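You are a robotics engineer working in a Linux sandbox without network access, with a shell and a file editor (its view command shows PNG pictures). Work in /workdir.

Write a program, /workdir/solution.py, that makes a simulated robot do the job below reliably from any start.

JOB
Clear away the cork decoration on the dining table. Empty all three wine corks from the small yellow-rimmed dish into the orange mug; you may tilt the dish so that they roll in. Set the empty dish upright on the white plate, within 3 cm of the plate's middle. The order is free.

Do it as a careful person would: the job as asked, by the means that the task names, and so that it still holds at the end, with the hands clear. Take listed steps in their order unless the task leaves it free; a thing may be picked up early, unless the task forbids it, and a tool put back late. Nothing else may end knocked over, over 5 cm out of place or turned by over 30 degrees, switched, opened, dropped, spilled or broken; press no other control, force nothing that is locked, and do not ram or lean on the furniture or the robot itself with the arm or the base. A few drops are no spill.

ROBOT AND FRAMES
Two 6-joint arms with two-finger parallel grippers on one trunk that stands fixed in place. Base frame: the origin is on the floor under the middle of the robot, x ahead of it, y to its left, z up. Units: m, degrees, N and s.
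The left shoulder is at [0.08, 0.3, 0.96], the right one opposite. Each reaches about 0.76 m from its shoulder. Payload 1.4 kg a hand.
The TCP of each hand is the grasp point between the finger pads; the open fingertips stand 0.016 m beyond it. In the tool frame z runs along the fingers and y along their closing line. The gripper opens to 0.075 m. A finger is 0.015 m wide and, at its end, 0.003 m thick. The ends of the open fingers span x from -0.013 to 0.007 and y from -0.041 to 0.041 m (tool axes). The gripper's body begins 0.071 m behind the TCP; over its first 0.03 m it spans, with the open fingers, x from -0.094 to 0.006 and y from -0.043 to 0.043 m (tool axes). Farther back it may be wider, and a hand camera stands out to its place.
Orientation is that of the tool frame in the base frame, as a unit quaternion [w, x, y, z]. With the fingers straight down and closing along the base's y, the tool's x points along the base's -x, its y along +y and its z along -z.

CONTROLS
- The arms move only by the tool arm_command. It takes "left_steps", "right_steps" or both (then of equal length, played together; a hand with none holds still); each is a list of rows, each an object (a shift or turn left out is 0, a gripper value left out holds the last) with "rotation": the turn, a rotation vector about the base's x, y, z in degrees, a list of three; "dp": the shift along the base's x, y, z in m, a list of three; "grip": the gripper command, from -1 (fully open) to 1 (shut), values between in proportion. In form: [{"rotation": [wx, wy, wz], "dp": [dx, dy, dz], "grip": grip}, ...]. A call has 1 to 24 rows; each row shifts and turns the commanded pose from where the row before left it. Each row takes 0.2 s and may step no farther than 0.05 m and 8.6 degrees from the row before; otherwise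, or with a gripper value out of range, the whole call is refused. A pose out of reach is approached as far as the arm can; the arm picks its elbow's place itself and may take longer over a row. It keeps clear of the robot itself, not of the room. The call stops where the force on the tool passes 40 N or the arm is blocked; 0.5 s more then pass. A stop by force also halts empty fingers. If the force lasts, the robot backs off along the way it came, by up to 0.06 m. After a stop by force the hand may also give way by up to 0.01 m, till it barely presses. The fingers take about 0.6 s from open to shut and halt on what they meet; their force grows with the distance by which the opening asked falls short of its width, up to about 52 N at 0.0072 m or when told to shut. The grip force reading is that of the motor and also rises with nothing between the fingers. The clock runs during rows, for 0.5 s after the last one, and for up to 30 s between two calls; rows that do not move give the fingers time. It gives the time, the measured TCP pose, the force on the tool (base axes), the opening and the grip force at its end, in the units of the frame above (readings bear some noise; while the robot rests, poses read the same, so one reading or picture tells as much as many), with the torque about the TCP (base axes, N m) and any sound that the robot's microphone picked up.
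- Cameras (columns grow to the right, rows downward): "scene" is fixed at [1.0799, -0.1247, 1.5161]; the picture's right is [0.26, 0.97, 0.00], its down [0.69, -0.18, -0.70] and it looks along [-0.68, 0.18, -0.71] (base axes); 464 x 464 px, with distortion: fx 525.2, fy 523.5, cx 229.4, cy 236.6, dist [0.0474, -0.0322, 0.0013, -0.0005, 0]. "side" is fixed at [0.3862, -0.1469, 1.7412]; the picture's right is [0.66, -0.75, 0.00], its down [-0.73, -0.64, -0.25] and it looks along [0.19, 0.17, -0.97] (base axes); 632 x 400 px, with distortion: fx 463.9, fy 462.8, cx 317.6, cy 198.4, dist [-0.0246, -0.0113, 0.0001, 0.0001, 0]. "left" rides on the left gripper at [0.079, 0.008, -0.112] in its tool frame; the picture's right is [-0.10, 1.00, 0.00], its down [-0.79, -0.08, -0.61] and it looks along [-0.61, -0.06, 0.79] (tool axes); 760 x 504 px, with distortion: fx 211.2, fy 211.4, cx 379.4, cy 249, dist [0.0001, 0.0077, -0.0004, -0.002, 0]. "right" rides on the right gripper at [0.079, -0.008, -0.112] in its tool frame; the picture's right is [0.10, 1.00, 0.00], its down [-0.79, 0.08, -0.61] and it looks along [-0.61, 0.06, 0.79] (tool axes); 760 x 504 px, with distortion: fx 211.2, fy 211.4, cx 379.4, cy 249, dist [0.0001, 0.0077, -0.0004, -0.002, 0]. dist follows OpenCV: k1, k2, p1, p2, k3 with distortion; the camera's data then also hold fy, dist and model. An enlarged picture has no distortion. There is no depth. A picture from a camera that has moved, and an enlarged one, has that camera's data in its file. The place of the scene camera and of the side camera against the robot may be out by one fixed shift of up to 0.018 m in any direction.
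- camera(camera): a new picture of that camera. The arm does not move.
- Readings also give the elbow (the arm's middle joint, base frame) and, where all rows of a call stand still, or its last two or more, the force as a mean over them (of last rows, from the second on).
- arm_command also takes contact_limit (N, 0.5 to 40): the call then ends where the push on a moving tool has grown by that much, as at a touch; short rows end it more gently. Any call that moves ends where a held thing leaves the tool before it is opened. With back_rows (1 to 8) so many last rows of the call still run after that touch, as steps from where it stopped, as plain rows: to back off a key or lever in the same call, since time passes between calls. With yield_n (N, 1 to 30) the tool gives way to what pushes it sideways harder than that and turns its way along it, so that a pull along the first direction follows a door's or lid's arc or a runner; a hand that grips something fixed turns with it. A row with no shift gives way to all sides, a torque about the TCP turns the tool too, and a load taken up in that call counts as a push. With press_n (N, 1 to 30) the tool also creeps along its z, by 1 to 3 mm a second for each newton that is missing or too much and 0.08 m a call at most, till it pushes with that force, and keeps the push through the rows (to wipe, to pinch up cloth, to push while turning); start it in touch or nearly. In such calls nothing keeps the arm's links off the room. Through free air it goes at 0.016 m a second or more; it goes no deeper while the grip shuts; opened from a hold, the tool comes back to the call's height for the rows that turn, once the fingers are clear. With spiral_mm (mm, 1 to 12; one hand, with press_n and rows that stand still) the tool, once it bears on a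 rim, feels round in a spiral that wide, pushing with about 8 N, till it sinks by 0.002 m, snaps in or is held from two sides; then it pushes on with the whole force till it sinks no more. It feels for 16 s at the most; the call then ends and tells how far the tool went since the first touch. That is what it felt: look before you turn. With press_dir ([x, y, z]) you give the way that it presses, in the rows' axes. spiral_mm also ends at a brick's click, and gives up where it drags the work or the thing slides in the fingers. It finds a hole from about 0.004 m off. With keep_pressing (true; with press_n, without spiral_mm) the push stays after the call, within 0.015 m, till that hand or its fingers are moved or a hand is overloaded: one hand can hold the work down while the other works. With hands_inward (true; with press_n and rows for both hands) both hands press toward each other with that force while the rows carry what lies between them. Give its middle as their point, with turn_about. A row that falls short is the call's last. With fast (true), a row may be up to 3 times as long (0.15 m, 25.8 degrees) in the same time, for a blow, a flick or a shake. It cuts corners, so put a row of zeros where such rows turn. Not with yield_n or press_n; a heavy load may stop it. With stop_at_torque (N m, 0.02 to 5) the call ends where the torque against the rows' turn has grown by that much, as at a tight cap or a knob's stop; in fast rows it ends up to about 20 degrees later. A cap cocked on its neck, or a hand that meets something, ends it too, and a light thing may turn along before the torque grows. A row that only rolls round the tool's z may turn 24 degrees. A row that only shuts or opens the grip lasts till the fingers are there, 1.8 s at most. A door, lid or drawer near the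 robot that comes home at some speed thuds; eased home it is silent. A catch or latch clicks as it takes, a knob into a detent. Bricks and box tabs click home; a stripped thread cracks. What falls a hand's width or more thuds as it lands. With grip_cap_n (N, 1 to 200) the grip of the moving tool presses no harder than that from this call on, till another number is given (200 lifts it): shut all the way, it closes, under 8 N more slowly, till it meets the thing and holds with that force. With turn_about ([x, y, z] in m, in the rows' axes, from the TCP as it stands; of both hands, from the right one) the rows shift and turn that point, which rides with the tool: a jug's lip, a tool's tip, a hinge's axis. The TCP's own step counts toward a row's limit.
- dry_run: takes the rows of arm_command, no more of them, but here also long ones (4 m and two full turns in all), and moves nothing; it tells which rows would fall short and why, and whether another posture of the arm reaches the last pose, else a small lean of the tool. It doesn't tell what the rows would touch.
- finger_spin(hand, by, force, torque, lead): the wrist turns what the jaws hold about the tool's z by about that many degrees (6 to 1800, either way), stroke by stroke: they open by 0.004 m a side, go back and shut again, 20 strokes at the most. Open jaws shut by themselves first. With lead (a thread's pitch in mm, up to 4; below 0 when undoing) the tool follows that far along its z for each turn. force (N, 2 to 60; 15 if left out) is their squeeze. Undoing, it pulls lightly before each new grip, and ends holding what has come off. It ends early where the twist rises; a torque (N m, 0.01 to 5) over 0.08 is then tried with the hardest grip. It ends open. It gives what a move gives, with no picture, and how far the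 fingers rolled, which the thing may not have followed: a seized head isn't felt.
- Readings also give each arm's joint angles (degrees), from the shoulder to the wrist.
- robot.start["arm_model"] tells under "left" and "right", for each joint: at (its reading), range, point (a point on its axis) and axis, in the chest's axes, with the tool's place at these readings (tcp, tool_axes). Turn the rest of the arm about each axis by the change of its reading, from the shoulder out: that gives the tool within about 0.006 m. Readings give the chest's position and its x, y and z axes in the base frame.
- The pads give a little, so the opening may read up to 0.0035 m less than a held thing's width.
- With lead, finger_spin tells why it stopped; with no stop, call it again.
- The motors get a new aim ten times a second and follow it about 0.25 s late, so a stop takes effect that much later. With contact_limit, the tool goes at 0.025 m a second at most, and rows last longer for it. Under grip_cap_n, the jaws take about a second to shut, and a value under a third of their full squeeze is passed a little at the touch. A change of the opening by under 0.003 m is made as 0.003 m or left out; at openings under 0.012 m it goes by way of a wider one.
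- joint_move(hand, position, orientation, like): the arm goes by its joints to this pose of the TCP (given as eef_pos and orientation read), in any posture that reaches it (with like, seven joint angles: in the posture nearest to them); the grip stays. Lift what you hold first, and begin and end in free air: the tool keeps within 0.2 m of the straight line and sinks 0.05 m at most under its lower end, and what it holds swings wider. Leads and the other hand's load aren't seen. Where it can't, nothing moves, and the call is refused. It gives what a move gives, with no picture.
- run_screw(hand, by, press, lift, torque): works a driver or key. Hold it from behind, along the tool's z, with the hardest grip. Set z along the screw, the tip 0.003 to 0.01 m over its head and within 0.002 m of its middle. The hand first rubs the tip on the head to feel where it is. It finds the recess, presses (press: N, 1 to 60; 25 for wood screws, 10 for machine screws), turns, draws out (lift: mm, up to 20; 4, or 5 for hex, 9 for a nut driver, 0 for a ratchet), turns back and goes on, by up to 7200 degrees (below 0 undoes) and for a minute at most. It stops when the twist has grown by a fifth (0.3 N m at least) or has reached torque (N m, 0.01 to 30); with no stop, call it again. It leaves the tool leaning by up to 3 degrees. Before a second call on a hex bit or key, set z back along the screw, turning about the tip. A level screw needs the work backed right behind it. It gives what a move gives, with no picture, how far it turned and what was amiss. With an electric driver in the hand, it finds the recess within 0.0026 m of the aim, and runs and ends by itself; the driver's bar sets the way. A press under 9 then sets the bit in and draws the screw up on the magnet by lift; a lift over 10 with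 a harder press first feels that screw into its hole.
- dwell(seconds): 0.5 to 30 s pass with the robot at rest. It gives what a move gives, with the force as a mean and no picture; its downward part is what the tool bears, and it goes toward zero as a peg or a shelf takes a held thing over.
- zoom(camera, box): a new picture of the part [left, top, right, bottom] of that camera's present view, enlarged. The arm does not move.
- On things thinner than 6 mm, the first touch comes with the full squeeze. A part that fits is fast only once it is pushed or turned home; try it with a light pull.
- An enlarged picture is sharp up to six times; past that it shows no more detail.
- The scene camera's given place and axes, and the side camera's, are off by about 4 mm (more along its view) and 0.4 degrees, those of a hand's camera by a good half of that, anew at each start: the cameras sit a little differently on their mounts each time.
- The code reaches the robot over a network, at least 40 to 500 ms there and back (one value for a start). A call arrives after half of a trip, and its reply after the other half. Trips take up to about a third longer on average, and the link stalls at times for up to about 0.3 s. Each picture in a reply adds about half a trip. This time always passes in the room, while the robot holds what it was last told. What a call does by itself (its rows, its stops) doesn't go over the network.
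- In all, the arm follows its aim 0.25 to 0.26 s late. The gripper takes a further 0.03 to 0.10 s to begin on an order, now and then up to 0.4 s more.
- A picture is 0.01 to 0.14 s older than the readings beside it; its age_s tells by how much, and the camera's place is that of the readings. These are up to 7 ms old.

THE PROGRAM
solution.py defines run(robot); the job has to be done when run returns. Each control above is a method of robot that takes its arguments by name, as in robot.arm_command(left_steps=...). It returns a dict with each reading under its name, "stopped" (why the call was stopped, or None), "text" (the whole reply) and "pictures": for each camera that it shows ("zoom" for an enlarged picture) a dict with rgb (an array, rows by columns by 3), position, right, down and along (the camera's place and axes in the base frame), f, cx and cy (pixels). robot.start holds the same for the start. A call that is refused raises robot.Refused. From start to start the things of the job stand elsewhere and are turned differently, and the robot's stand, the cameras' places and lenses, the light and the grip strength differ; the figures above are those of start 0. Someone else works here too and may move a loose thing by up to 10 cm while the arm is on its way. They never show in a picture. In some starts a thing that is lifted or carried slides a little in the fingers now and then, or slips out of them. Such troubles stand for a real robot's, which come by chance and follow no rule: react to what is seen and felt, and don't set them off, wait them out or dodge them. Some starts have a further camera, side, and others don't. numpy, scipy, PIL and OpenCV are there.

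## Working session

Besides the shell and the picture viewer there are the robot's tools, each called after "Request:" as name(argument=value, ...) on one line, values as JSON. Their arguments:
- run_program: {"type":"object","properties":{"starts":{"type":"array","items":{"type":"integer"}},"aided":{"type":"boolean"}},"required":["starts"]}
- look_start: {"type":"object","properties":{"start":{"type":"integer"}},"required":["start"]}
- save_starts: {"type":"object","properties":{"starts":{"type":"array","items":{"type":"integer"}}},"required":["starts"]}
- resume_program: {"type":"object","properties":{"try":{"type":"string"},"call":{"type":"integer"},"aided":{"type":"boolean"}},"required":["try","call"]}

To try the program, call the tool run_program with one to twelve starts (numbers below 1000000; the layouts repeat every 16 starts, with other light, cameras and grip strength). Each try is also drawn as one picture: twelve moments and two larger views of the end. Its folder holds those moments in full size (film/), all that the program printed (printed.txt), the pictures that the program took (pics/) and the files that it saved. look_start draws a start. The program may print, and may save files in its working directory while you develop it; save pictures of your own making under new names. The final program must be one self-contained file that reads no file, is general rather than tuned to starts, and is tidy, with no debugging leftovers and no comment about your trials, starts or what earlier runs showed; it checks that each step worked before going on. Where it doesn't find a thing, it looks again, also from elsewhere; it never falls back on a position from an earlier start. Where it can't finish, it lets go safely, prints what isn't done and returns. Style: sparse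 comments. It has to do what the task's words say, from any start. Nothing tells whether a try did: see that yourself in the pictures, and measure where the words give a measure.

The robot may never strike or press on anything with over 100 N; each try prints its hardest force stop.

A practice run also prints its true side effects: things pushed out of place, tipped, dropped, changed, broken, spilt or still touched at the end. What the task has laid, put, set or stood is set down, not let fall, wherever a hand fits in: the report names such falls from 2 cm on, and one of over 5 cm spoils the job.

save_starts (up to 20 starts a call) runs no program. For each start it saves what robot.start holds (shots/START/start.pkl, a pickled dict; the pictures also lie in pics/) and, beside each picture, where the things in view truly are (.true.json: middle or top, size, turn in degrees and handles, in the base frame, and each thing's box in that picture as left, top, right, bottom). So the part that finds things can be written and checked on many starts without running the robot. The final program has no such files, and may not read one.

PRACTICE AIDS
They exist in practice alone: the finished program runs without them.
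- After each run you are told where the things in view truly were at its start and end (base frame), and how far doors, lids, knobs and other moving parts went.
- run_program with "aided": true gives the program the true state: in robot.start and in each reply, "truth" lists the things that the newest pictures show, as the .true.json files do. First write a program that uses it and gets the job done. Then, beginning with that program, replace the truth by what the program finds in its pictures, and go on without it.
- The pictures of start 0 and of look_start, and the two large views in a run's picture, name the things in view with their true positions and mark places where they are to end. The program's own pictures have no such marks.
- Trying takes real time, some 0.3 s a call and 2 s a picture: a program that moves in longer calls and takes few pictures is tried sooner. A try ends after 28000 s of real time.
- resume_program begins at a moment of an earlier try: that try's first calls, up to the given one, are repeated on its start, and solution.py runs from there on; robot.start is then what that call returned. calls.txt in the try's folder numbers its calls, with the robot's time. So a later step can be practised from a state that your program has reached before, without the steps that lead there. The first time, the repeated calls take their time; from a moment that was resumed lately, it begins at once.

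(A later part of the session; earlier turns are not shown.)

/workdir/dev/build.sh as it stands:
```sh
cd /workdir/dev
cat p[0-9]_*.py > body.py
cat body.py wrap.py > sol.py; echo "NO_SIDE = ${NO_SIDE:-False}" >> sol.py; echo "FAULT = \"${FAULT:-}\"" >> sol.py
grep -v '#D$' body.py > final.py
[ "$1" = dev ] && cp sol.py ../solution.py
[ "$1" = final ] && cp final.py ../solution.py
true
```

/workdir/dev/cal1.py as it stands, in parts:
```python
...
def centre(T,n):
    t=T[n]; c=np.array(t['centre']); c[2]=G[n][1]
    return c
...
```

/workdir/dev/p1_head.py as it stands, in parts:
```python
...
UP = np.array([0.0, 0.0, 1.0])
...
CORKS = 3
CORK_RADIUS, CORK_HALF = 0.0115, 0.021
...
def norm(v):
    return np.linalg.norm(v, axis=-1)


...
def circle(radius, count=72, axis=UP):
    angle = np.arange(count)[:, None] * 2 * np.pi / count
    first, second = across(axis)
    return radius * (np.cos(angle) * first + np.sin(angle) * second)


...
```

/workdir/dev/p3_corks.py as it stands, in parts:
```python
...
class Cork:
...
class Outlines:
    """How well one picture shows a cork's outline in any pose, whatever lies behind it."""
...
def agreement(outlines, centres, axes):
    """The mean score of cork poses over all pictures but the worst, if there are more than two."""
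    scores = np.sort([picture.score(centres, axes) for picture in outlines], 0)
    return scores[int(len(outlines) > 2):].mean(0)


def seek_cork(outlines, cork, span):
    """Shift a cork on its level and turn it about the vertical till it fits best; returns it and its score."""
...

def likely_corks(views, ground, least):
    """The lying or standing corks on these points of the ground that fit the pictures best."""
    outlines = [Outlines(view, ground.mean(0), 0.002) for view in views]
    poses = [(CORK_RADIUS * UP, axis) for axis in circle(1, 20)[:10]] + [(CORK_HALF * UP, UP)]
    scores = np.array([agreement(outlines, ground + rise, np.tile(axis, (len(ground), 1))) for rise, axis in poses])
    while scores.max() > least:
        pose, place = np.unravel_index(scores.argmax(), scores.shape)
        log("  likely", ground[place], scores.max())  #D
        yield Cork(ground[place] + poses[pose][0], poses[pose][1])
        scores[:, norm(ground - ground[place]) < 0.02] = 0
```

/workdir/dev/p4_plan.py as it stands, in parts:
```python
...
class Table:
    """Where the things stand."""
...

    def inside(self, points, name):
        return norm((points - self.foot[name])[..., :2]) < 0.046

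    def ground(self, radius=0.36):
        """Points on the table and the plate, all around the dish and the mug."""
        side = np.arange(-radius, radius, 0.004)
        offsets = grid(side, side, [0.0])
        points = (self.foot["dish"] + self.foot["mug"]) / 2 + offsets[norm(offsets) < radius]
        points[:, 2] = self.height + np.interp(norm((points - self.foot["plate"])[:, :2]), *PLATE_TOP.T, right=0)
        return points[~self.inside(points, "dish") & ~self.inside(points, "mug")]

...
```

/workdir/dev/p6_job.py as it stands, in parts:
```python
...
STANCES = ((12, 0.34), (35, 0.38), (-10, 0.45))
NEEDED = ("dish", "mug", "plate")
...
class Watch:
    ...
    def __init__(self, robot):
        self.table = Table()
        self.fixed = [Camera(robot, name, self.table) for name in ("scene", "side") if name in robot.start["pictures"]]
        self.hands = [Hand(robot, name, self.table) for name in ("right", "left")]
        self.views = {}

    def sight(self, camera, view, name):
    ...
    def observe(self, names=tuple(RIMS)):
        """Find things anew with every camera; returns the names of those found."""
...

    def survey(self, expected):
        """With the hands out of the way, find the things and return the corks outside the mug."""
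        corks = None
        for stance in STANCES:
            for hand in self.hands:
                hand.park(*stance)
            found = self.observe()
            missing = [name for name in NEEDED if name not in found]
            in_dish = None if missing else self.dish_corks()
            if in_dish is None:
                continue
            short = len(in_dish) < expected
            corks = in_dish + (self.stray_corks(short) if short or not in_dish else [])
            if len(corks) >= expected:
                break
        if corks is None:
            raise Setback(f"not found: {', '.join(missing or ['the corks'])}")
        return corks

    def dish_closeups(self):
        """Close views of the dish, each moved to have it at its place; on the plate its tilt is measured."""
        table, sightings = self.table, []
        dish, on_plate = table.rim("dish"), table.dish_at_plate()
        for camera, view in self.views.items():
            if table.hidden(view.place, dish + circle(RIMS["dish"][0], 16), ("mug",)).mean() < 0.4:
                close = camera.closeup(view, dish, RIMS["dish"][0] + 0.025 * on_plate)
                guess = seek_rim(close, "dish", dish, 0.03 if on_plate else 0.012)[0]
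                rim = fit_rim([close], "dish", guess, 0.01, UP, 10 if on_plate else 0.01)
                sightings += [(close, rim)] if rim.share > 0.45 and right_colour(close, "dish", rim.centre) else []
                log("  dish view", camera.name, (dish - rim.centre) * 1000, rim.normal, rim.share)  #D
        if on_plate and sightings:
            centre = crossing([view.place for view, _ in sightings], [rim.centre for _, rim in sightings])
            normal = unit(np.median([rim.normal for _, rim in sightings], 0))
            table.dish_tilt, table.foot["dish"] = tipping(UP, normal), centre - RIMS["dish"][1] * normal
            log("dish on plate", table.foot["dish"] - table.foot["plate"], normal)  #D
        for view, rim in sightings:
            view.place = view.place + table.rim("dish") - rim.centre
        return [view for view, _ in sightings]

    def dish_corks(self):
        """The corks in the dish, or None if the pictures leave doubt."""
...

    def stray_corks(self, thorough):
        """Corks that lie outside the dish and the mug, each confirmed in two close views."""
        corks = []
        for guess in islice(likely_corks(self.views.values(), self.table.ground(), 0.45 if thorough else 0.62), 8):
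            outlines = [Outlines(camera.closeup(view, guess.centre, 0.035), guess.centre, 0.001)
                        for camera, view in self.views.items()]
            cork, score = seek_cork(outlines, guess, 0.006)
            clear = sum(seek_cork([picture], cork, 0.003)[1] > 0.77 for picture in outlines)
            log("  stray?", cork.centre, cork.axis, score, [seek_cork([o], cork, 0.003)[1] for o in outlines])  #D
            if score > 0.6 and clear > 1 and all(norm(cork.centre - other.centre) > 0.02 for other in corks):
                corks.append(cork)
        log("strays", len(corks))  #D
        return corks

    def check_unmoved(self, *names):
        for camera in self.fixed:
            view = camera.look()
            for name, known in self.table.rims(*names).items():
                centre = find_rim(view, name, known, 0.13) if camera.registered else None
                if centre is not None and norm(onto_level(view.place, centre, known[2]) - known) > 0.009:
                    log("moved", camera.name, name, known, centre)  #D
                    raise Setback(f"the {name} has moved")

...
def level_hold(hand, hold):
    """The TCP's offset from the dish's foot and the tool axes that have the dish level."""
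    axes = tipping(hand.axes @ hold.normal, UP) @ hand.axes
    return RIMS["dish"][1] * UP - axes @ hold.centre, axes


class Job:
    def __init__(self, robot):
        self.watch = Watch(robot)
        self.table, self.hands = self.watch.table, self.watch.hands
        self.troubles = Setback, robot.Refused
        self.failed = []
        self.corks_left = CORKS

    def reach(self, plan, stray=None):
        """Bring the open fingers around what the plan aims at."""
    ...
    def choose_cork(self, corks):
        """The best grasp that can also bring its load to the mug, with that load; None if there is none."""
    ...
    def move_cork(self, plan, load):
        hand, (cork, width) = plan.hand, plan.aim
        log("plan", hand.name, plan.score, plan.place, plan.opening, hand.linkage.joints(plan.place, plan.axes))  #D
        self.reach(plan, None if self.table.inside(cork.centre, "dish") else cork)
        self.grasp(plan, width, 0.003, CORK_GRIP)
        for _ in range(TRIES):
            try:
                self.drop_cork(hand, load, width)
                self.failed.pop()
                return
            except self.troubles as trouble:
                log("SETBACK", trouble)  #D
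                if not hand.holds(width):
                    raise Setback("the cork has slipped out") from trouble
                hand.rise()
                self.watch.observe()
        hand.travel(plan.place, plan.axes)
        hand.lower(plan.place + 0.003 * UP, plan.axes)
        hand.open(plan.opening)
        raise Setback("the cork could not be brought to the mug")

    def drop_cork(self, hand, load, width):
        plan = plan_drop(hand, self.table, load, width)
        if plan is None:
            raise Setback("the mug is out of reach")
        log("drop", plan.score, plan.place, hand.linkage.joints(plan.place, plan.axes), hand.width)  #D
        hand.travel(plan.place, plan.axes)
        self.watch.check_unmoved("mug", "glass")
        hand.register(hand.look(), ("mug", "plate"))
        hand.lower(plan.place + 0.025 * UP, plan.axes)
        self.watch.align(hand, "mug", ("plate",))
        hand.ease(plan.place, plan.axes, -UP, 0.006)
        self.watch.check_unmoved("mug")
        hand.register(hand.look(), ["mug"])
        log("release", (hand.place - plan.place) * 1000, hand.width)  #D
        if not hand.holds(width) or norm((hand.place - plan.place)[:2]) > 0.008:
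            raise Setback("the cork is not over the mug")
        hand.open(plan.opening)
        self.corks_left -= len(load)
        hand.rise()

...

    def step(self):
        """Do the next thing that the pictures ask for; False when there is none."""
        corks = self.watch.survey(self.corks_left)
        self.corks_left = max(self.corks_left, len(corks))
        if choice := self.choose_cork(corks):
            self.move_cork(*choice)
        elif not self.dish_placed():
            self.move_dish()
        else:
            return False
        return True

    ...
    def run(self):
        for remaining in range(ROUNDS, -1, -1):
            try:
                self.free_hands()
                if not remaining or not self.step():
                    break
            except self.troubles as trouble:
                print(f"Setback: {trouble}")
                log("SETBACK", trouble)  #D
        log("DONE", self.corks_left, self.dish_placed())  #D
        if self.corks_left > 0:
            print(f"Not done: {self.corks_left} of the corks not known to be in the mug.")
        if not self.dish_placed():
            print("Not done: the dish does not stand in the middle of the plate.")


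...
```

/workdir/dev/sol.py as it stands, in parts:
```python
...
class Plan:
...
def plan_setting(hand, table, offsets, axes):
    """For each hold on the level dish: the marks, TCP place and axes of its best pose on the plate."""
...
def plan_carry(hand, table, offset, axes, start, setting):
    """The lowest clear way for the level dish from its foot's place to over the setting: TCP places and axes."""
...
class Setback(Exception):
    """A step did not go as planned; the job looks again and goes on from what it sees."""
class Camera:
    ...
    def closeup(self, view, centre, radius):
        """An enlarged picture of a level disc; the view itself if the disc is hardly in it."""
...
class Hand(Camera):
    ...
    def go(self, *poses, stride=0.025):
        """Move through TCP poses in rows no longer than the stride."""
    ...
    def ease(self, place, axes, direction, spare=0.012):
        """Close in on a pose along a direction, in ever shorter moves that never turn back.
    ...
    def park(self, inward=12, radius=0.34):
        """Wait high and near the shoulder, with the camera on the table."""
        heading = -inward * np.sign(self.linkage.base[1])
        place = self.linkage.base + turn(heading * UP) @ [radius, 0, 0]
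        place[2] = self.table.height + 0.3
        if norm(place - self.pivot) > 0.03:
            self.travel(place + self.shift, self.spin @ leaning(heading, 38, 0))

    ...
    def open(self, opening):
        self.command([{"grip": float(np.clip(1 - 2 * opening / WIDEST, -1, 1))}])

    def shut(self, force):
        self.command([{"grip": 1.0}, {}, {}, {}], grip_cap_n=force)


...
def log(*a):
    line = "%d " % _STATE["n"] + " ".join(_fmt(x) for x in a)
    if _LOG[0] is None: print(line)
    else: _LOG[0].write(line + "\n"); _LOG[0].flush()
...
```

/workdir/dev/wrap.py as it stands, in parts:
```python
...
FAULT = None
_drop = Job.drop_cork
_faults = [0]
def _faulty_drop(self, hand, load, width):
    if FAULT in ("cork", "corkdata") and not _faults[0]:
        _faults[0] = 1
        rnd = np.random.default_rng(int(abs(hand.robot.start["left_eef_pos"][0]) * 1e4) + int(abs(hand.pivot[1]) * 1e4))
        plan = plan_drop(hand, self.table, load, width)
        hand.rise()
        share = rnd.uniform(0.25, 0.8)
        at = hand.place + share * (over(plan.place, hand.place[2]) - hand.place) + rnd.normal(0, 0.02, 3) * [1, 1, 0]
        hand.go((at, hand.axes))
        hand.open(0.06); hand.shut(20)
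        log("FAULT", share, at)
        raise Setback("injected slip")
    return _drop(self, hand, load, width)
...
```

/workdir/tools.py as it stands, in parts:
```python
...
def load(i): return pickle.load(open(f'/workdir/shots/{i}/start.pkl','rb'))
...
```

```bash
cd /workdir; grep -E " corks|plan|shut|release|SETB|STOP|stray|likely|align cork|FAULT|DONE" runs/012_start49/log.txt | cut -c1-190; for s in 42 44 47 50 52; do echo == $s; grep -E "stray|align cork|DONE|cpu" runs/012_start$s/log.txt | cut -c1-150; done
```

```text
14 corks 4 0.0053 (([0.4882 0.0730 0.7780] [-0.7042 0.7090 0.0372]) ([0.4672 0.0625 0.7748] [-0.6929 0.7206 0.0263]) ([0.4903 0.0417 0.7932] [-0.5880 0.5852 0.5585]))
14 plan right -1.40 [0.4884 0.0403 0.7997] 0.0390 [43.5 54.5 55.5 50.1 1.7 -78.3]
34 shut 0.0221
40 FAULT 0.7921 [0.4807 -0.0891 0.9195]
40 SETBACK injected slip
41 SETBACK the cork has slipped out
51 corks 4 0.0049 (([0.4672 0.0657 0.7748] [-0.8849 0.4657 -0.0025]) ([0.4859 0.0809 0.7807] [-0.8794 0.4728 -0.0551]))
51   likely [0.4827 -0.0736 0.7576] 0.6306
55   stray? [0.4827 -0.0741 0.7786] [0.0000 0.0000 1.0000] 0.7468 (0.5622 0.7350 0.6209 0.9711)
55   likely [0.7667 0.1344 0.7576] 0.6095
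58   stray? [0.7637 0.1339 0.7691] [0.6947 -0.7193 0.0000] 0.5495 (0.0000 0.6601 0.6087 0.6022)
58   likely [0.7467 0.1144 0.7576] 0.5764
61   stray? [0.7457 0.1134 0.7691] [0.7547 -0.6561 0.0000] 0.5069 (0.0000 0.5478 0.5644 0.5235)
61   likely [0.7947 0.1104 0.7576] 0.5733
64   stray? [0.7922 0.1064 0.7691] [0.6947 -0.7193 0.0000] 0.6567 (0.0000 0.7061 0.6418 0.6848)
64   likely [0.8467 0.0144 0.7576] 0.5716
67   stray? [0.8517 0.0084 0.7691] [0.6947 -0.7193 0.0000] 0.5011 (0.0000 0.4660 0.5722 0.5254)
67   likely [0.8187 0.0464 0.7576] 0.5663
70   stray? [0.8152 0.0449 0.7691] [0.7193 -0.6947 0.0000] 0.5120 (0.0000 0.4584 0.5645 0.5679)
70   likely [0.8027 0.0584 0.7576] 0.5657
73   stray? [0.8077 0.0519 0.7691] [0.7193 -0.6947 0.0000] 0.5274 (0.0000 0.4713 0.5585 0.5674)
73   likely [0.7867 0.0744 0.7576] 0.5508
76   stray? [0.7862 0.0734 0.7691] [0.6947 -0.7193 0.0000] 0.5283 (0.0000 0.4570 0.5567 0.6008)
76 strays 0
87 corks 4 0.0061 (([0.4857 0.0808 0.7807] [-0.8850 0.4632 -0.0478]) ([0.4672 0.0655 0.7748] [-0.8809 0.4731 -0.0150]))
87   likely [0.4827 -0.0736 0.7576] 0.6281
91   stray? [0.4832 -0.0746 0.7786] [0.0000 0.0000 1.0000] 0.7260 (0.5599 0.7386 0.7001 0.8650)
91   likely [0.8267 0.0424 0.7576] 0.5865
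94   stray? [0.8212 0.0379 0.7691] [0.7547 -0.6561 0.0000] 0.4691 (0.0000 0.4816 0.4865 0.5254)
94   likely [0.7907 0.1544 0.7576] 0.5760
97   stray? [0.7902 0.1519 0.7691] [0.6947 0.7193 0.0000] 0.4742 (0.0000 0.5813 0.5236 0.5598)
97   likely [0.7467 0.1144 0.7576] 0.5752
100   stray? [0.7447 0.1079 0.7691] [0.7193 -0.6947 0.0000] 0.4565 (0.0000 0.5278 0.4683 0.5295)
100   likely [0.7787 0.1304 0.7576] 0.5730
103   stray? [0.7832 0.1374 0.7691] [0.7547 -0.6561 0.0000] 0.4640 (0.0000 0.4043 0.5347 0.7176)
103   likely [0.7987 0.0664 0.7576] 0.5691
106   stray? [0.7972 0.0609 0.7691] [0.6820 -0.7314 0.0000] 0.4784 (0.0000 0.4919 0.5082 0.5454)
106   likely [0.7787 0.0864 0.7576] 0.5630
109   stray? [0.7792 0.0784 0.7691] [0.7193 -0.6947 0.0000] 0.4605 (0.0000 0.4457 0.5237 0.5049)
109   likely [0.8427 0.0264 0.7576] 0.5522
112   stray? [0.8382 0.0194 0.7691] [0.7193 -0.6947 0.0000] 0.4473 (0.0000 0.4642 0.5288 0.5024)
112 strays 0
121 corks 2 0.0019 (([0.4864 0.0804 0.7816] [-0.8720 0.4750 -0.1180]) ([0.4677 0.0653 0.7755] [-0.8861 0.4519 -0.1029]))
121   likely [0.7747 0.1224 0.7576] 0.6475
124   stray? [0.7742 0.1234 0.7691] [0.7314 -0.6820 0.0000] 0.4623 (0.0000 0.5541 0.5479 0.5875)
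124   likely [0.7947 0.1024 0.7576] 0.6171
127   stray? [0.7907 0.1044 0.7691] [0.6157 -0.7880 0.0000] 0.5132 (0.0000 0.7121 0.5645 0.5934)
127   likely [0.7627 0.1384 0.7576] 0.5949
130   stray? [0.7647 0.1344 0.7691] [0.6561 -0.7547 0.0000] 0.4715 (0.0000 0.6488 0.5249 0.6213)
130   likely [0.7467 0.1144 0.7576] 0.5905
133   stray? [0.7467 0.1124 0.7691] [0.7547 -0.6561 0.0000] 0.4281 (0.0000 0.5448 0.4662 0.5362)
133   likely [0.8467 0.0184 0.7576] 0.5666
136   stray? [0.8427 0.0169 0.7691] [0.6947 -0.7193 0.0000] 0.4054 (0.0000 0.4520 0.5619 0.4569)
136   likely [0.8107 0.0584 0.7576] 0.5654
139   stray? [0.8092 0.0509 0.7691] [0.7880 -0.6157 0.0000] 0.4055 (0.0000 0.4748 0.5709 0.4943)
139   likely [0.7907 0.0704 0.7576] 0.5625
142   stray? [0.7897 0.0714 0.7691] [0.6947 -0.7193 0.0000] 0.4045 (0.0000 0.4585 0.5491 0.4753)
142   likely [0.7947 0.1544 0.7576] 0.5495
145   stray? [0.7887 0.1544 0.7691] [0.3420 -0.9397 0.0000] 0.4348 (0.0000 0.6793 0.4436 0.4928)
145 strays 0
145 plan right -5.9 [0.4843 0.0781 0.7878] 0.0560 [42.5 62.0 42.2 49.2 -2.3 -19.9]
165 shut 0.0423
189 release [0.2701 -0.2956 -0.9196] 0.0421
204 corks 4 0.0098 (([0.4673 0.0579 0.7753] [-0.8878 0.4602 0.0017]))
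204 plan right -5.0 [0.4638 0.0594 0.7811] 0.0390 [55.2 66.9 45.0 61.5 32.6 -98.8]
225 SETBACK the dish is not where it was
235 corks 4 0.0077 (([0.4675 0.0580 0.7752] [-0.8890 0.4578 -0.0061]))
235 plan left -3.5 [0.4654 0.0592 0.7817] 0.0390 [-30.3 45.8 72.9 41.2 0.1210 -3.3]
255 shut 0.0221
276 release [0.4592 -0.9097 2.7] 0.0221
288 corks 4 0.0000 ()
288   likely [0.4826 -0.0736 0.7576] 0.6478
292   stray? [0.4831 -0.0751 0.7786] [0.0000 0.0000 1.00] 0.7122 (0.5523 0.7646 0.6355 0.9341)
292 strays 0
292 plan dish left -0.7192 [0.4302 0.0412 0.7840] [-45.7 50.3 68.8 50.6 -24.0 24.3]
312 shut 0.0056
363 corks 4 0.0000 ()
363   likely [0.4813 -0.0718 0.7576] 0.6244
367   stray? [0.4828 -0.0743 0.7786] [0.0000 0.0000 1.00] 0.7254 (0.5609 0.7372 0.6398 0.9261)
367 strays 0
367 DONE 0 True
== 42
55   stray? [0.4861 -0.0740 0.7681] [0.9659 -0.2588 0.0000] 0.7762 (0.8885 0.8426 0.8952 0.8282)
59   stray? [0.8056 0.1005 0.7681] [0.7314 -0.6820 0.0000] 0.5072 (0.5098 0.5783 0.6474 0.4621)
62   stray? [0.8556 0.1390 0.7681] [0.8090 0.5878 0.0000] 0.3922 (0.0000 0.3382 0.4449 0.5399)
65   stray? [0.8221 0.0845 0.7681] [0.6947 -0.7193 0.0000] 0.4597 (0.2815 0.4405 0.5436 0.5457)
68   stray? [0.8401 0.0665 0.7681] [0.6820 -0.7314 0.0000] 0.5119 (0.1247 0.5621 0.5616 0.5269)
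71   stray? [0.8381 0.0300 0.7681] [0.6947 -0.7193 0.0000] 0.3851 (0.1331 0.3530 0.4313 0.4855)
75   stray? [0.8021 0.0695 0.7681] [0.7660 -0.6428 0.0000] 0.4098 (0.4652 0.5109 0.4348 0.4384)
79   stray? [0.8191 0.0485 0.7681] [0.6947 -0.7193 0.0000] 0.3720 (0.3856 0.3549 0.4004 0.4782)
79 strays 1
92 align cork [5.0 -1.00 0.0000] 0.7390
189 strays 0
258 strays 0
258 DONE 0 True
258 cpu 28.6
== 44
54   stray? [0.6104 -0.0095 0.7740] [0.0000 0.0000 1.0000] 0.8850 (0.9345 0.9096 0.6313 0.9533)
57   stray? [0.8764 -0.0305 0.7645] [0.7193 -0.6947 0.0000] 0.4519 (0.0000 0.4217 0.5495 0.5574)
60   stray? [0.7904 0.1045 0.7645] [0.6947 -0.7193 0.0000] 0.4124 (0.0000 0.5156 0.3868 0.7298)
63   stray? [0.8599 -0.0140 0.7645] [0.6561 -0.7547 0.0000] 0.4342 (0.0000 0.4142 0.4988 0.4874)
66   stray? [0.8229 0.0225 0.7645] [0.7193 -0.6947 0.0000] 0.4188 (0.0000 0.4411 0.4779 0.4944)
69   stray? [0.7994 0.0465 0.7645] [0.6947 -0.7193 0.0000] 0.4659 (0.0000 0.4553 0.4959 0.5208)
72   stray? [0.8004 0.0765 0.7645] [0.6947 -0.7193 0.0000] 0.5511 (0.0000 0.6335 0.5943 0.5715)
75   stray? [0.7764 0.1090 0.7645] [0.8090 -0.5878 0.0000] 0.4856 (0.0000 0.5645 0.6429 0.6233)
75 strays 1
89 align cork [3.0 -1.0000 0.0000] 0.6210
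250   stray? [0.7881 0.1015 0.7645] [0.7193 -0.6947 0.0000] 0.4849 (0.0000 0.3960 0.5294 0.6799)
250 strays 0
322 strays 0
322 DONE 0 True
322 cpu 30.8
== 47
57   stray? [0.4772 0.0403 0.7586] [0.7314 -0.6820 0.0000] 0.9169 (1.00 1.00 0.9444 0.5294)
60   stray? [0.7297 0.1893 0.7586] [0.6293 -0.7771 0.0000] 0.4506 (0.0716 0.4645 0.5572 0.6502)
63   stray? [0.8357 0.0353 0.7586] [0.7193 -0.6947 0.0000] 0.4491 (0.0000 0.4445 0.5240 0.5644)
66   stray? [0.7582 0.1473 0.7586] [0.6820 -0.7314 0.0000] 0.5341 (0.0000 0.6303 0.5747 0.5724)
69   stray? [0.7472 0.1188 0.7586] [0.7314 -0.6820 0.0000] 0.4368 (0.0221 0.3921 0.4692 0.5069)
72   stray? [0.7392 0.1803 0.7586] [0.6947 -0.7193 0.0000] 0.4524 (0.0145 0.4135 0.4011 0.6926)
75   stray? [0.7672 0.0993 0.7586] [0.7193 -0.6947 0.0000] 0.4609 (0.0024 0.4030 0.4926 0.5162)
78   stray? [0.8552 0.0163 0.7586] [0.7193 -0.6947 0.0000] 0.4482 (0.0000 0.4234 0.6044 0.4192)
78 strays 1
91 align cork [3.0 0.0000 0.0000] 0.9138
249 strays 0
323 strays 0
323 DONE 0 True
323 cpu 32.4
== 50
221 strays 0
289 strays 0
289 DONE 0 True
289 cpu 28.2
== 52
54   stray? [0.7774 0.1270 0.7680] [0.6561 -0.7547 0.0000] 0.5820 (0.5900 0.5980 0.6444 0.6768)
58   stray? [0.8064 0.0995 0.7680] [0.6947 -0.7193 0.0000] 0.6122 (0.5938 0.5836 0.5867 0.7161)
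61   stray? [0.8089 0.0545 0.7680] [0.6947 -0.7193 0.0000] 0.4167 (0.1707 0.3968 0.4492 0.4695)
65   stray? [0.7974 0.0660 0.7680] [0.6947 -0.7193 0.0000] 0.4126 (0.3648 0.3763 0.4356 0.4821)
69   stray? [0.7674 0.0995 0.7680] [0.7193 -0.6947 0.0000] 0.3877 (0.4453 0.3371 0.3865 0.5068)
73   stray? [0.7719 0.0920 0.7680] [0.6947 -0.7193 0.0000] 0.4263 (0.3485 0.5028 0.4732 0.5036)
77   stray? [0.7779 0.1400 0.7680] [0.6428 0.7660 0.0000] 0.4774 (0.6869 0.5003 0.4787 0.4560)
81   stray? [0.7704 0.1635 0.7680] [0.6820 0.7314 0.0000] 0.3885 (0.3364 0.4663 0.5286 0.4245)
81 strays 0
95   stray? [0.7804 0.1250 0.7680] [0.6820 -0.7314 0.0000] 0.5942 (0.5874 0.5910 0.5690 0.7343)
99   stray? [0.8024 0.1025 0.7680] [0.7193 -0.6947 0.0000] 0.5297 (0.5882 0.5134 0.5828 0.7113)
102   stray? [0.8049 0.0590 0.7680] [0.6820 -0.7314 0.0000] 0.4213 (0.1993 0.3983 0.4820 0.5251)
106   stray? [0.7589 0.1050 0.7680] [0.7547 -0.6561 0.0000] 0.4040 (0.3291 0.4341 0.4413 0.4879)
110   stray? [0.7859 0.0785 0.7680] [0.6820 -0.7314 0.0000] 0.4045 (0.3692 0.3587 0.4005 0.5019)
114   stray? [0.7644 0.1625 0.7680] [0.7193 0.6947 0.0000] 0.4740 (0.3931 0.4561 0.5590 0.5783)
118   stray? [0.7804 0.1540 0.7680] [0.6947 0.7193 0.0000] 0.4799 (0.2579 0.3435 0.5791 0.7181)
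122   stray? [0.7724 0.0925 0.7680] [0.6820 -0.7314 0.0000] 0.4218 (0.3454 0.5065 0.4575 0.5303)
122 strays 0
134   stray? [0.7784 0.1245 0.7680] [0.6561 -0.7547 0.0000] 0.5305 (0.5996 0.5992 0.5137 0.5398)
138   stray? [0.8054 0.0970 0.7680] [0.6293 -0.7771 0.0000] 0.5028 (0.5894 0.5730 0.4508 0.6074)
141   stray? [0.8094 0.0555 0.7680] [0.6947 -0.7193 0.0000] 0.3711 (0.1644 0.3858 0.3835 0.4337)
145   stray? [0.7939 0.0720 0.7680] [0.6947 -0.7193 0.0000] 0.3693 (0.3719 0.3597 0.3589 0.4346)
149   stray? [0.7614 0.1060 0.7680] [0.6428 -0.7660 0.0000] 0.3957 (0.3855 0.4285 0.3924 0.4379)
153   stray? [0.7694 0.1470 0.7680] [-0.2756 -0.9613 0.0000] 0.4062 (0.5606 0.4473 0.2855 0.5869)
157   stray? [0.7779 0.0880 0.7680] [0.7314 -0.6820 0.0000] 0.3965 (0.5170 0.3632 0.3624 0.3969)
161   stray? [0.7714 0.1715 0.7680] [0.6820 0.7314 0.0000] 0.3432 (0.2318 0.4629 0.3282 0.5426)
161 strays 0
273   stray? [0.7769 0.1255 0.7680] [0.7314 -0.6820 0.0000] 0.5812 (0.6038 0.6024 0.6506 0.6775)
273 strays 0
347   stray? [0.7797 0.1255 0.7680] [0.6947 -0.7193 0.0000] 0.5772 (0.6127 0.5897 0.6406 0.6693)
351   stray? [0.8297 0.1750 0.7775] [0.0000 0.0000 1.00] 0.3277 (0.1227 0.0870 0.5137 0.5244)
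351 strays 0
351 DONE 0 True
351 cpu 43.6
```

```bash
cd /workdir/dev; python3 - <<'E'
p=open('p3_corks.py').read()
a=p.index("def likely_corks")
p=p[:a]+'''def new_corks(views, first_views, ground):
    """Lying or standing corks on these points of the ground that the pictures suggest and the first ones don't."""
    now, first = ([Outlines(view, ground.mean(0), 0.002) for view in group] for group in (views, first_views))
    poses = [(CORK_RADIUS * UP, axis) for axis in circle(1, 20)[:10]] + [(CORK_HALF * UP, UP)]
    scores = np.array([agreement(now, ground + rise, np.tile(axis, (len(ground), 1))) for rise, axis in poses])
    while scores.max() > 0.45:
        pose, place = np.unravel_index(scores.argmax(), scores.shape)
        cork, score = seek_cork(now, Cork(ground[place] + poses[pose][0], poses[pose][1]), 0.003)
        log("  likely", cork.centre, scores.max(), score, seek_cork(first, cork, 0.004)[1])  #D
        if score > seek_cork(first, cork, 0.004)[1] + 0.2:
            yield cork
        scores[:, norm(ground - ground[place]) < 0.02] = 0


'''
open('p3_corks.py','w').write(p)

p=open('p6_job.py').read()
a=p.index("    def survey(self, expected):"); b=p.index("    def dish_closeups")
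p=p[:a]+'''    def observe_from(self, stance):
        """Look with the hands out of the way; returns the names of the things that are needed but not found."""
        for hand in self.hands:
            hand.park(*stance)
        found = self.observe()
        return [name for name in NEEDED if name not in found]

    def survey(self):
        """Find the things and return the corks in the dish."""
        for stance in STANCES:
            missing = self.observe_from(stance)
            corks = None if missing else self.dish_corks()
            if corks is not None:
                self.first_views = self.first_views or list(self.views.values())
                return corks
        raise Setback(f"not found: {', '.join(missing or ['the corks'])}")

'''+p[b:]
p=p.replace("        self.views = {}\n","        self.views, self.first_views = {}, []\n",1)
a=p.index("    def stray_corks"); b=p.index("    def check_unmoved")
p=p[:a]+'''    def stray_corks(self, expected):
        """Corks outside the dish and the mug, confirmed in close views; sought from elsewhere if too few."""
        corks = []
        for stance in STANCES:
            if stance != STANCES[0]:
                self.observe_from(stance)
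            for guess in islice(new_corks(self.views.values(), self.first_views, self.table.ground()), 6):
                outlines = [Outlines(camera.closeup(view, guess.centre, 0.035), guess.centre, 0.001)
                            for camera, view in self.views.items()]
                cork, score = seek_cork(outlines, guess, 0.006)
                log("  stray?", cork.centre, cork.axis, score, [seek_cork([o], cork, 0.003)[1] for o in outlines])  #D
                if score > 0.62 and all(norm(cork.centre - other.centre) > 0.02 for other in corks):
                    corks.append(cork)
            log("strays", len(corks), expected)  #D
            if len(corks) >= expected:
                break
        return corks

'''+p[b:]
p=p.replace("        self.corks_left = CORKS\n","        self.in_dish, self.in_mug, self.released = CORKS, 0, 0\n")
p=p.replace('''        self.reach(plan, None if self.table.inside(cork.centre, "dish") else cork)''','''        self.reach(plan, None if self.in_dish else cork)''')
p=p.replace('''                self.drop_cork(hand, load, width)
                self.failed.pop()
''','''                self.drop_cork(hand, load, width)
                self.failed.pop()
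''')
p=p.replace("        self.corks_left -= len(load)\n","        self.released = len(load)\n")
a=p.index("    def step(self)"); b=p.index("        if choice :=")
p=p[:a]+'''    def take_stock(self):
        """The corks to fetch next: those in the dish, or else any that have gone astray."""
        corks = self.watch.survey()
        self.in_mug += np.clip(self.in_dish - len(corks), 0, self.released) if self.in_dish else self.released
        self.in_dish, self.released = len(corks), 0
        corks = corks or self.watch.stray_corks(CORKS - self.in_mug)
        self.in_mug = min(self.in_mug, CORKS - len(corks))
        return corks

    def step(self):
        """Do the next thing that the pictures ask for; False when there is none."""
'''+p[b:].replace("self.choose_cork(corks)","self.choose_cork(self.take_stock())")
p=p.replace('log("DONE", self.corks_left,','log("DONE", self.in_mug,')
p=p.replace('''        if self.corks_left > 0:
            print(f"Not done: {self.corks_left} of the corks not known to be in the mug.")''','''        if self.in_mug < CORKS:
            print(f"Not done: only {self.in_mug} of the {CORKS} corks are known to be in the mug.")''')
open('p6_job.py','w').write(p)
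p=open('p4_plan.py').read()
p=p.replace('''    def inside(self, points, name):
        return norm((points - self.foot[name])[..., :2]) < 0.046

''','')
p=p.replace('''        return points[~self.inside(points, "dish") & ~self.inside(points, "mug")]''','''        return points[np.minimum(*(norm((points - self.foot[name])[:, :2]) for name in ("dish", "mug"))) > 0.046]''')
open('p4_plan.py','w').write(p)
E
sh build.sh; cat > t_stray.py <<'E'
import sys,pickle,time; import sol; from sol import *
D=pickle.load(open('stray.pkl','rb'))
for s in D:
  for keep in ([0,1,2,3],[0,2,3]):
    t=Table(); t.foot,t.height,t.handles,views=D[s]['second']; first=D[s]['first'][3]; t0=time.time(); L=[]
    sol.log=lambda *a: L.append(a)
    got=list(new_corks([views[k] for k in keep],[first[k] for k in keep],t.ground()))
    d=sorted([a[3]-a[4] for a in L])[::-1]
    print(s,len(keep),len(L),np.round(d[:4],2),[((c.centre-D[s]['stray'])*1000).round().tolist() if D[s]['zooms'] else c.centre.round(2).tolist() for c in got],'%.1fs'%(time.time()-t0))
E
python3 t_stray.py
```

```text
42 4 14 [0.74 0.02 0.01 0.01] [[-2.0, 0.0, -1.0]] 5.2s
42 3 35 [0.78 0.49 0.08 0.05] [[1.0, 1.0, -1.0], [-12.0, 9.0, -1.0]] 4.5s
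43 4 21 [0.7  0.15 0.03 0.03] [[1.0, 2.0, -1.0]] 5.5s
43 3 28 [0.66 0.07 0.06 0.06] [[1.0, 2.0, -1.0]] 4.5s
44 4 19 [0.69 0.06 0.03 0.02] [[-0.0, -0.0, -1.0]] 5.6s
44 3 40 [0.65 0.38 0.12 0.09] [[1.0, -1.0, -1.0], [12.0, 10.0, 9.0]] 4.6s
45 4 2 [0.78 0.02] [[1.0, 0.0, -1.0]] 4.8s
45 3 30 [0.75 0.42 0.06 0.05] [[1.0, 0.0, -1.0], [4.0, -15.0, -1.0]] 4.5s
46 4 17 [0.02 0.02 0.01 0.01] [] 5.5s
46 3 26 [0.13 0.12 0.05 0.04] [] 4.3s
47 4 20 [0.6  0.33 0.09 0.03] [[2.0, -0.0, -1.0], [-11.0, -14.0, -1.0]] 5.5s
47 3 39 [0.62 0.36 0.22 0.09] [[-1.0, -2.0, -1.0], [-10.0, -17.0, -1.0], [21.0, -1.0, -1.0]] 4.7s
48 4 16 [0.04 0.02 0.02 0.01] [] 5.4s
48 3 25 [0.04 0.03 0.03 0.03] [] 4.3s
49 4 18 [0.64 0.02 0.01 0.01] [[3.0, 0.0, 0.0]] 5.3s
49 3 36 [0.6  0.33 0.06 0.05] [[2.0, -0.0, 0.0], [13.0, -17.0, -10.0]] 4.5s
```

```bash
cd /workdir/dev; python3 - <<'E'
p=open('p6_job.py').read()
p=p.replace('''    def stray_corks(self, expected):
        """Corks outside the dish and the mug, confirmed in close views; sought from elsewhere if too few."""''','''    def stray_corks(self, expected):
        """Corks outside the dish and the mug, confirmed in close views; if expected, sought from elsewhere too."""''')
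p=p.replace("norm(cork.centre - other.centre) > 0.02 for","norm(cork.centre - other.centre) > 0.022 for")
p=p.replace("            if len(corks) >= expected:\n","            if corks or not expected:\n")
p=p.replace("self.watch.stray_corks(CORKS - self.in_mug)","self.watch.stray_corks(self.in_mug < CORKS)")
open('p6_job.py','w').write(p)
p=open('wrap.py').read()
p=p.replace('if FAULT in ("cork", "corkdata") and','if "cork" in FAULT and').replace("_faults = [0]","_faults = [0, 0]")
p+='''_set = Job.set_dish
def _faulty_set(self, hand, hold):
    if "dish" in FAULT and not _faults[1]:
        _faults[1] = 1
        rnd = np.random.default_rng(int(abs(hand.robot.start["left_eef_pos"][0]) * 1e4) + int(abs(hand.pivot[1]) * 1e4))
        offset, axes = level_hold(hand, hold)
        scores, places, turned = plan_setting(hand, self.table, offset[None], axes[None])
        way = plan_carry(hand, self.table, offset, axes, hand.place - offset, Plan(0, hand, places[0], turned[0], 0))
        k = int(rnd.integers(4, 11))
        hand.ease(*way[0], UP); hand.go(*way[1:k + 1], stride=0.02)
        hand.open(0.03); hand.go((hand.place - 0.02 * hand.axes[:, 2], hand.axes)); hand.shut(45)
        log("FAULT", k, hand.place)
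        raise Setback("injected slip")
    return _set(self, hand, hold)
Job.set_dish = _faulty_set
'''
open('wrap.py','w').write(p)
E
FAULT=cork,dish sh build.sh dev; python3 -c "import sol"
```

```text
(no output)
```

Request:
run_program(starts=[49,53,54,55,56,57,58,59])

```text
start 49: the program ran to its end; ended at 387 s after 361 calls; force stops 0; side effects: none; picture: runs/013_start49/film.png
truly, at the start (base frame, m): wine cork middle [0.475, 0.06, 0.768], turned 43.0 degrees; mug middle [0.498, -0.113, 0.795], turned 156.0 degrees; wine cork middle [0.498, 0.039, 0.786], turned 53.0 degrees; wine cork middle [0.496, 0.071, 0.772], turned 43.0 degrees; small dish middle [0.481, 0.056, 0.765], turned 45.0 degrees; side plate middle [0.588, 0.197, 0.762], turned 48.0 degrees; tumbler middle [0.449, 0.258, 0.8], turned 45.0 degrees; spoon middle [0.385, 0.372, 0.752], turned -135.0 degrees
truly, at the end (base frame, m): wine cork middle [0.526, -0.131, 0.778], turned -142.0 degrees; mug middle [0.498, -0.114, 0.795], turned 155.0 degrees; wine cork middle [0.512, -0.112, 0.802], turned -14.0 degrees; wine cork middle [0.504, -0.121, 0.767], turned 9.0 degrees; small dish middle [0.588, 0.197, 0.77], turned 62.0 degrees; side plate middle [0.588, 0.197, 0.762], turned 48.0 degrees; tumbler middle [0.449, 0.258, 0.8], turned 45.0 degrees; spoon middle [0.385, 0.372, 0.752], turned -135.0 degrees; dinner plate middle [0.502, 0.488, 0.762], turned 45.0 degrees
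truly, parts that move: nutcracker lever turns from 0 (shut) to 60 (open) degrees: 0.1 at the start, 0.1 to 0.1 on the way, 0.1 at the end
Setback: the cork has slipped out
Setback: the dish has slipped out

start 53: the program ran to its end; ended at 382 s after 367 calls; force stops 0; side effects: none; picture: runs/013_start53/film.png
truly, at the start (base frame, m): wine cork middle [0.475, 0.131, 0.768], turned 43.0 degrees; mug middle [0.436, -0.011, 0.795], turned -83.0 degrees; wine cork middle [0.498, 0.11, 0.786], turned 53.0 degrees; wine cork middle [0.496, 0.142, 0.772], turned 43.0 degrees; small dish middle [0.481, 0.127, 0.765], turned 45.0 degrees; side plate middle [0.656, 0.305, 0.762], turned 122.0 degrees; tumbler middle [0.449, 0.329, 0.8], turned 45.0 degrees; spoon middle [0.385, 0.443, 0.752], turned -135.0 degrees
truly, at the end (base frame, m): wine cork middle [0.419, 0.017, 0.777], turned 24.0 degrees; mug middle [0.436, -0.011, 0.795], turned -83.0 degrees; wine cork middle [0.449, 0.01, 0.809], turned 10.0 degrees; wine cork middle [0.442, 0.005, 0.777], turned -30.0 degrees; small dish middle [0.656, 0.306, 0.77], turned 49.0 degrees; side plate middle [0.656, 0.305, 0.762], turned 122.0 degrees; tumbler middle [0.449, 0.329, 0.8], turned 45.0 degrees; spoon middle [0.385, 0.443, 0.752], turned -135.0 degrees
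truly, parts that move: nutcracker lever turns from 0 (shut) to 60 (open) degrees: 0.1 at the start, 0.1 to 0.1 on the way, 0.1 at the end
Setback: the cork has slipped out
Setback: the dish has slipped out

start 54: the program ran to its end; ended at 286 s after 298 calls; force stops 0; side effects: none; picture: runs/013_start54/film.png
truly, at the start (base frame, m): wine cork middle [0.545, -0.01, 0.768], turned 43.0 degrees; mug middle [0.621, -0.184, 0.795], turned 79.0 degrees; wine cork middle [0.569, -0.031, 0.786], turned 53.0 degrees; wine cork middle [0.567, 0.0, 0.772], turned 43.0 degrees; small dish middle [0.552, -0.014, 0.765], turned 45.0 degrees; side plate middle [0.709, 0.152, 0.762], turned 146.0 degrees; tumbler middle [0.52, 0.187, 0.8], turned 45.0 degrees; spoon middle [0.455, 0.301, 0.752], turned -135.0 degrees
truly, at the end (base frame, m): wine cork middle [0.604, -0.199, 0.767], turned -14.0 degrees; mug middle [0.621, -0.184, 0.795], turned 79.0 degrees; wine cork middle [0.62, -0.202, 0.789], turned 5.0 degrees; wine cork middle [0.627, -0.204, 0.767], turned -14.0 degrees; small dish middle [0.709, 0.152, 0.77], turned 62.0 degrees; side plate middle [0.709, 0.152, 0.762], turned 146.0 degrees; tumbler middle [0.52, 0.187, 0.8], turned 45.0 degrees; spoon middle [0.455, 0.301, 0.752], turned -135.0 degrees; dinner plate middle [0.573, 0.417, 0.762], turned 45.0 degrees
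truly, parts that move: nutcracker lever turns from 0 (shut) to 60 (open) degrees: 0.1 at the start, 0.1 to 0.1 on the way, 0.1 at the end
Setback: the cork has slipped out
Setback: the dish has slipped out

start 55: the program ran to its end; ended at 484 s after 549 calls; force stops 0; side effects: small dish is still touched; picture: runs/013_start55/film.png
truly, at the start (base frame, m): wine cork middle [0.51, 0.096, 0.768], turned 43.0 degrees; mug middle [0.487, -0.044, 0.795], turned -55.0 degrees; wine cork middle [0.533, 0.075, 0.786], turned 53.0 degrees; wine cork middle [0.531, 0.106, 0.772], turned 43.0 degrees; small dish middle [0.516, 0.092, 0.765], turned 45.0 degrees; side plate middle [0.652, 0.253, 0.762], turned 134.0 degrees; tumbler middle [0.484, 0.293, 0.8], turned 45.0 degrees; spoon middle [0.42, 0.407, 0.752], turned -135.0 degrees
truly, at the end (base frame, m): wine cork middle [0.508, 0.372, 1.036], turned 5.0 degrees; mug middle [0.487, -0.044, 0.795], turned -55.0 degrees; wine cork middle [0.464, -0.032, 0.768], turned 18.0 degrees; wine cork middle [0.531, 0.373, 1.036], turned 5.0 degrees; small dish middle [0.516, 0.372, 1.033], turned 8.0 degrees; side plate middle [0.652, 0.253, 0.762], turned 134.0 degrees; tumbler middle [0.484, 0.293, 0.8], turned 45.0 degrees; spoon middle [0.42, 0.407, 0.752], turned -135.0 degrees; dinner plate middle [0.537, 0.523, 0.762], turned 45.0 degrees; fork middle [0.651, 0.636, 0.751], turned -135.0 degrees; water jug middle [0.851, 0.423, 0.845], turned -155.0 degrees
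truly, parts that move: nutcracker lever turns from 0 (shut) to 60 (open) degrees: 0.1 at the start, 0.1 to 0.1 on the way, 0.1 at the end
Setback: the cork has slipped out
Setback: the cork could not be brought to the mug
Setback: not found: dish
Setback: not found: dish
Setback: not found: dish
Setback: not found: dish
Setback: not found: dish
Setback: not found: dish
Setback: not found: dish
Setback: not found: dish
Setback: not found: dish
Setback: not found: dish
Setback: not found: dish
Setback: not found: dish
Setback: not found: dish
Setback: not found: dish
Not done: only 0 of the 3 corks are known to be in the mug.
Not done: the dish does not stand in the middle of the plate.

start 56: the program ran to its end; ended at 521 s after 572 calls; force stops 0; side effects: none; picture: runs/013_start56/film.png
truly, at the start (base frame, m): wine cork middle [0.439, 0.096, 0.768], turned 43.0 degrees; mug middle [0.511, -0.06, 0.795], turned 126.0 degrees; wine cork middle [0.463, 0.075, 0.786], turned 53.0 degrees; wine cork middle [0.461, 0.106, 0.772], turned 43.0 degrees; small dish middle [0.446, 0.092, 0.765], turned 45.0 degrees; side plate middle [0.594, 0.221, 0.762], turned -49.0 degrees; tumbler middle [0.414, 0.293, 0.8], turned 45.0 degrees; spoon middle [0.349, 0.407, 0.752], turned -135.0 degrees; dinner plate middle [0.467, 0.523, 0.762], turned 45.0 degrees
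truly, at the end (base frame, m): wine cork middle [0.51, -0.085, 0.777], turned 84.0 degrees; mug middle [0.511, -0.06, 0.795], turned 126.0 degrees; wine cork middle [0.527, -0.082, 0.809], turned 154.0 degrees; wine cork middle [0.531, -0.076, 0.777], turned -3.0 degrees; small dish middle [0.569, 0.192, 0.775], turned 40.0 degrees; side plate middle [0.594, 0.221, 0.762], turned -49.0 degrees; tumbler middle [0.414, 0.293, 0.8], turned 45.0 degrees; spoon middle [0.349, 0.407, 0.752], turned -135.0 degrees; dinner plate middle [0.467, 0.523, 0.762], turned 45.0 degrees; water jug middle [0.78, 0.423, 0.845], turned -155.0 degrees; fork middle [0.58, 0.636, 0.751], turned -135.0 degrees; nutcracker lever middle [0.809, 0.139, 0.925], turned to 0.1 degrees (shut 0.0, open 60.0)
truly, parts that move: nutcracker lever turns from 0 (shut) to 60 (open) degrees: 0.1 at the start, 0.1 to 0.1 on the way, 0.1 at the end
Setback: the cork has slipped out
Setback: the dish has slipped out
Setback: not found: dish
Setback: not found: dish
Setback: not found: dish
Setback: not found: dish
Setback: not found: dish
Setback: not found: dish
Setback: not found: dish
Setback: not found: dish
Setback: not found: dish
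Setback: not found: dish
Setback: not found: dish
Not done: the dish does not stand in the middle of the plate.

start 57: the program ran to its end; ended at 703 s after 536 calls; force stops 0; side effects: none; picture: runs/013_start57/film.png
truly, at the start (base frame, m): wine cork middle [0.51, 0.025, 0.768], turned 43.0 degrees; mug middle [0.574, -0.179, 0.795], turned 54.0 degrees; wine cork middle [0.533, 0.004, 0.786], turned 53.0 degrees; wine cork middle [0.531, 0.035, 0.772], turned 43.0 degrees; small dish middle [0.516, 0.021, 0.765], turned 45.0 degrees; side plate middle [0.636, 0.133, 0.762], turned 143.0 degrees; tumbler middle [0.484, 0.223, 0.8], turned 45.0 degrees; spoon middle [0.42, 0.336, 0.752], turned -135.0 degrees
truly, at the end (base frame, m): wine cork middle [0.556, -0.204, 0.767], turned 51.0 degrees; mug middle [0.574, -0.179, 0.795], turned 54.0 degrees; wine cork middle [0.574, -0.195, 0.79], turned 144.0 degrees; small dish middle [0.625, 0.119, 0.77], turned 41.0 degrees; side plate middle [0.636, 0.133, 0.762], turned 143.0 degrees; tumbler middle [0.484, 0.223, 0.8], turned 45.0 degrees; dinner plate middle [0.537, 0.452, 0.762], turned 45.0 degrees; spoon middle [0.42, 0.336, 0.752], turned -135.0 degrees; fork middle [0.651, 0.566, 0.751], turned -135.0 degrees; water jug middle [0.851, 0.352, 0.845], turned -155.0 degrees
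truly, parts that move: nutcracker lever turns from 0 (shut) to 60 (open) degrees: 0.1 at the start, 0.1 to 0.1 on the way, 0.1 at the end
Setback: the cork has slipped out
Setback: the dish has slipped out
Setback: not found: the corks
Setback: not found: the corks
Setback: not found: the corks
Setback: not found: the corks
Setback: not found: the corks
Setback: not found: the corks
Setback: not found: the corks
Setback: not found: the corks

start 58: the program ran to its end; ended at 628 s after 620 calls; force stops 0; side effects: wine cork on the floor; picture: runs/013_start58/film.png
truly, at the start (base frame, m): wine cork middle [0.51, 0.025, 0.768], turned 43.0 degrees; mug middle [0.587, -0.156, 0.795], turned 136.0 degrees; wine cork middle [0.533, 0.004, 0.786], turned 53.0 degrees; wine cork middle [0.531, 0.035, 0.772], turned 43.0 degrees; small dish middle [0.516, 0.021, 0.765], turned 45.0 degrees; side plate middle [0.675, 0.201, 0.762], turned -137.0 degrees; tumbler middle [0.484, 0.223, 0.8], turned 45.0 degrees; spoon middle [0.42, 0.336, 0.752], turned -135.0 degrees
truly, at the end (base frame, m): wine cork middle [0.585, -0.172, 0.778], turned 58.0 degrees; mug middle [0.587, -0.156, 0.795], turned 136.0 degrees; wine cork middle [0.255, -0.283, 0.012], turned 41.0 degrees; wine cork middle [0.602, -0.158, 0.767], turned 59.0 degrees; small dish middle [0.666, 0.186, 0.77], turned 45.0 degrees; side plate middle [0.675, 0.201, 0.762], turned -137.0 degrees; tumbler middle [0.484, 0.223, 0.8], turned 45.0 degrees; dinner plate middle [0.537, 0.452, 0.762], turned 45.0 degrees; spoon middle [0.42, 0.336, 0.752], turned -135.0 degrees; fork middle [0.651, 0.566, 0.751], turned -135.0 degrees; water jug middle [0.851, 0.352, 0.845],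 turned -155.0 degrees
truly, parts that move: nutcracker lever turns from 0 (shut) to 60 (open) degrees: 0.1 at the start, 0.1 to 0.1 on the way, 0.1 at the end
Setback: the cork has slipped out
Setback: the dish has slipped out
Setback: not found: dish
Setback: not found: dish
Setback: not found: dish
Setback: not found: the corks
Setback: not found: dish
Setback: not found: dish
Setback: not found: dish
Setback: not found: dish
Setback: not found: the corks
Setback: not found: dish
Setback: not found: dish
Setback: not found: dish
Setback: not found: dish
Not done: only 2 of the 3 corks are known to be in the mug.
Not done: the dish does not stand in the middle of the plate.

start 59: the program ran to its end; ended at 316 s after 251 calls; force stops 0; side effects: wine cork on the floor; picture: runs/013_start59/film.png
truly, at the start (base frame, m): wine cork middle [0.475, 0.06, 0.768], turned 43.0 degrees; mug middle [0.583, -0.121, 0.795], turned 86.0 degrees; wine cork middle [0.498, 0.039, 0.786], turned 53.0 degrees; wine cork middle [0.496, 0.071, 0.772], turned 43.0 degrees; small dish middle [0.481, 0.056, 0.765], turned 45.0 degrees; side plate middle [0.59, 0.17, 0.762], turned -43.0 degrees; tumbler middle [0.449, 0.258, 0.8], turned 45.0 degrees; spoon middle [0.385, 0.372, 0.752], turned -135.0 degrees
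truly, at the end (base frame, m): wine cork middle [0.569, -0.132, 0.777], turned 174.0 degrees; mug middle [0.583, -0.121, 0.795], turned 86.0 degrees; wine cork middle [0.59, -0.142, 0.768], turned -16.0 degrees; small dish middle [0.584, 0.162, 0.77], turned 28.0 degrees; side plate middle [0.59, 0.17, 0.762], turned -43.0 degrees; tumbler middle [0.449, 0.258, 0.8], turned 45.0 degrees; dinner plate middle [0.502, 0.488, 0.762], turned 45.0 degrees; spoon middle [0.385, 0.372, 0.752], turned -135.0 degrees; fork middle [0.615, 0.601, 0.751], turned -135.0 degrees; water jug middle [0.816, 0.387, 0.845], turned -155.0 degrees
truly, parts that move: nutcracker lever turns from 0 (shut) to 60 (open) degrees: 0.1 at the start, 0.1 to 0.1 on the way, 0.1 at the end
Setback: the cork has slipped out
Setback: the dish has slipped out
Not done: only 2 of the 3 corks are known to be in the mug.
```

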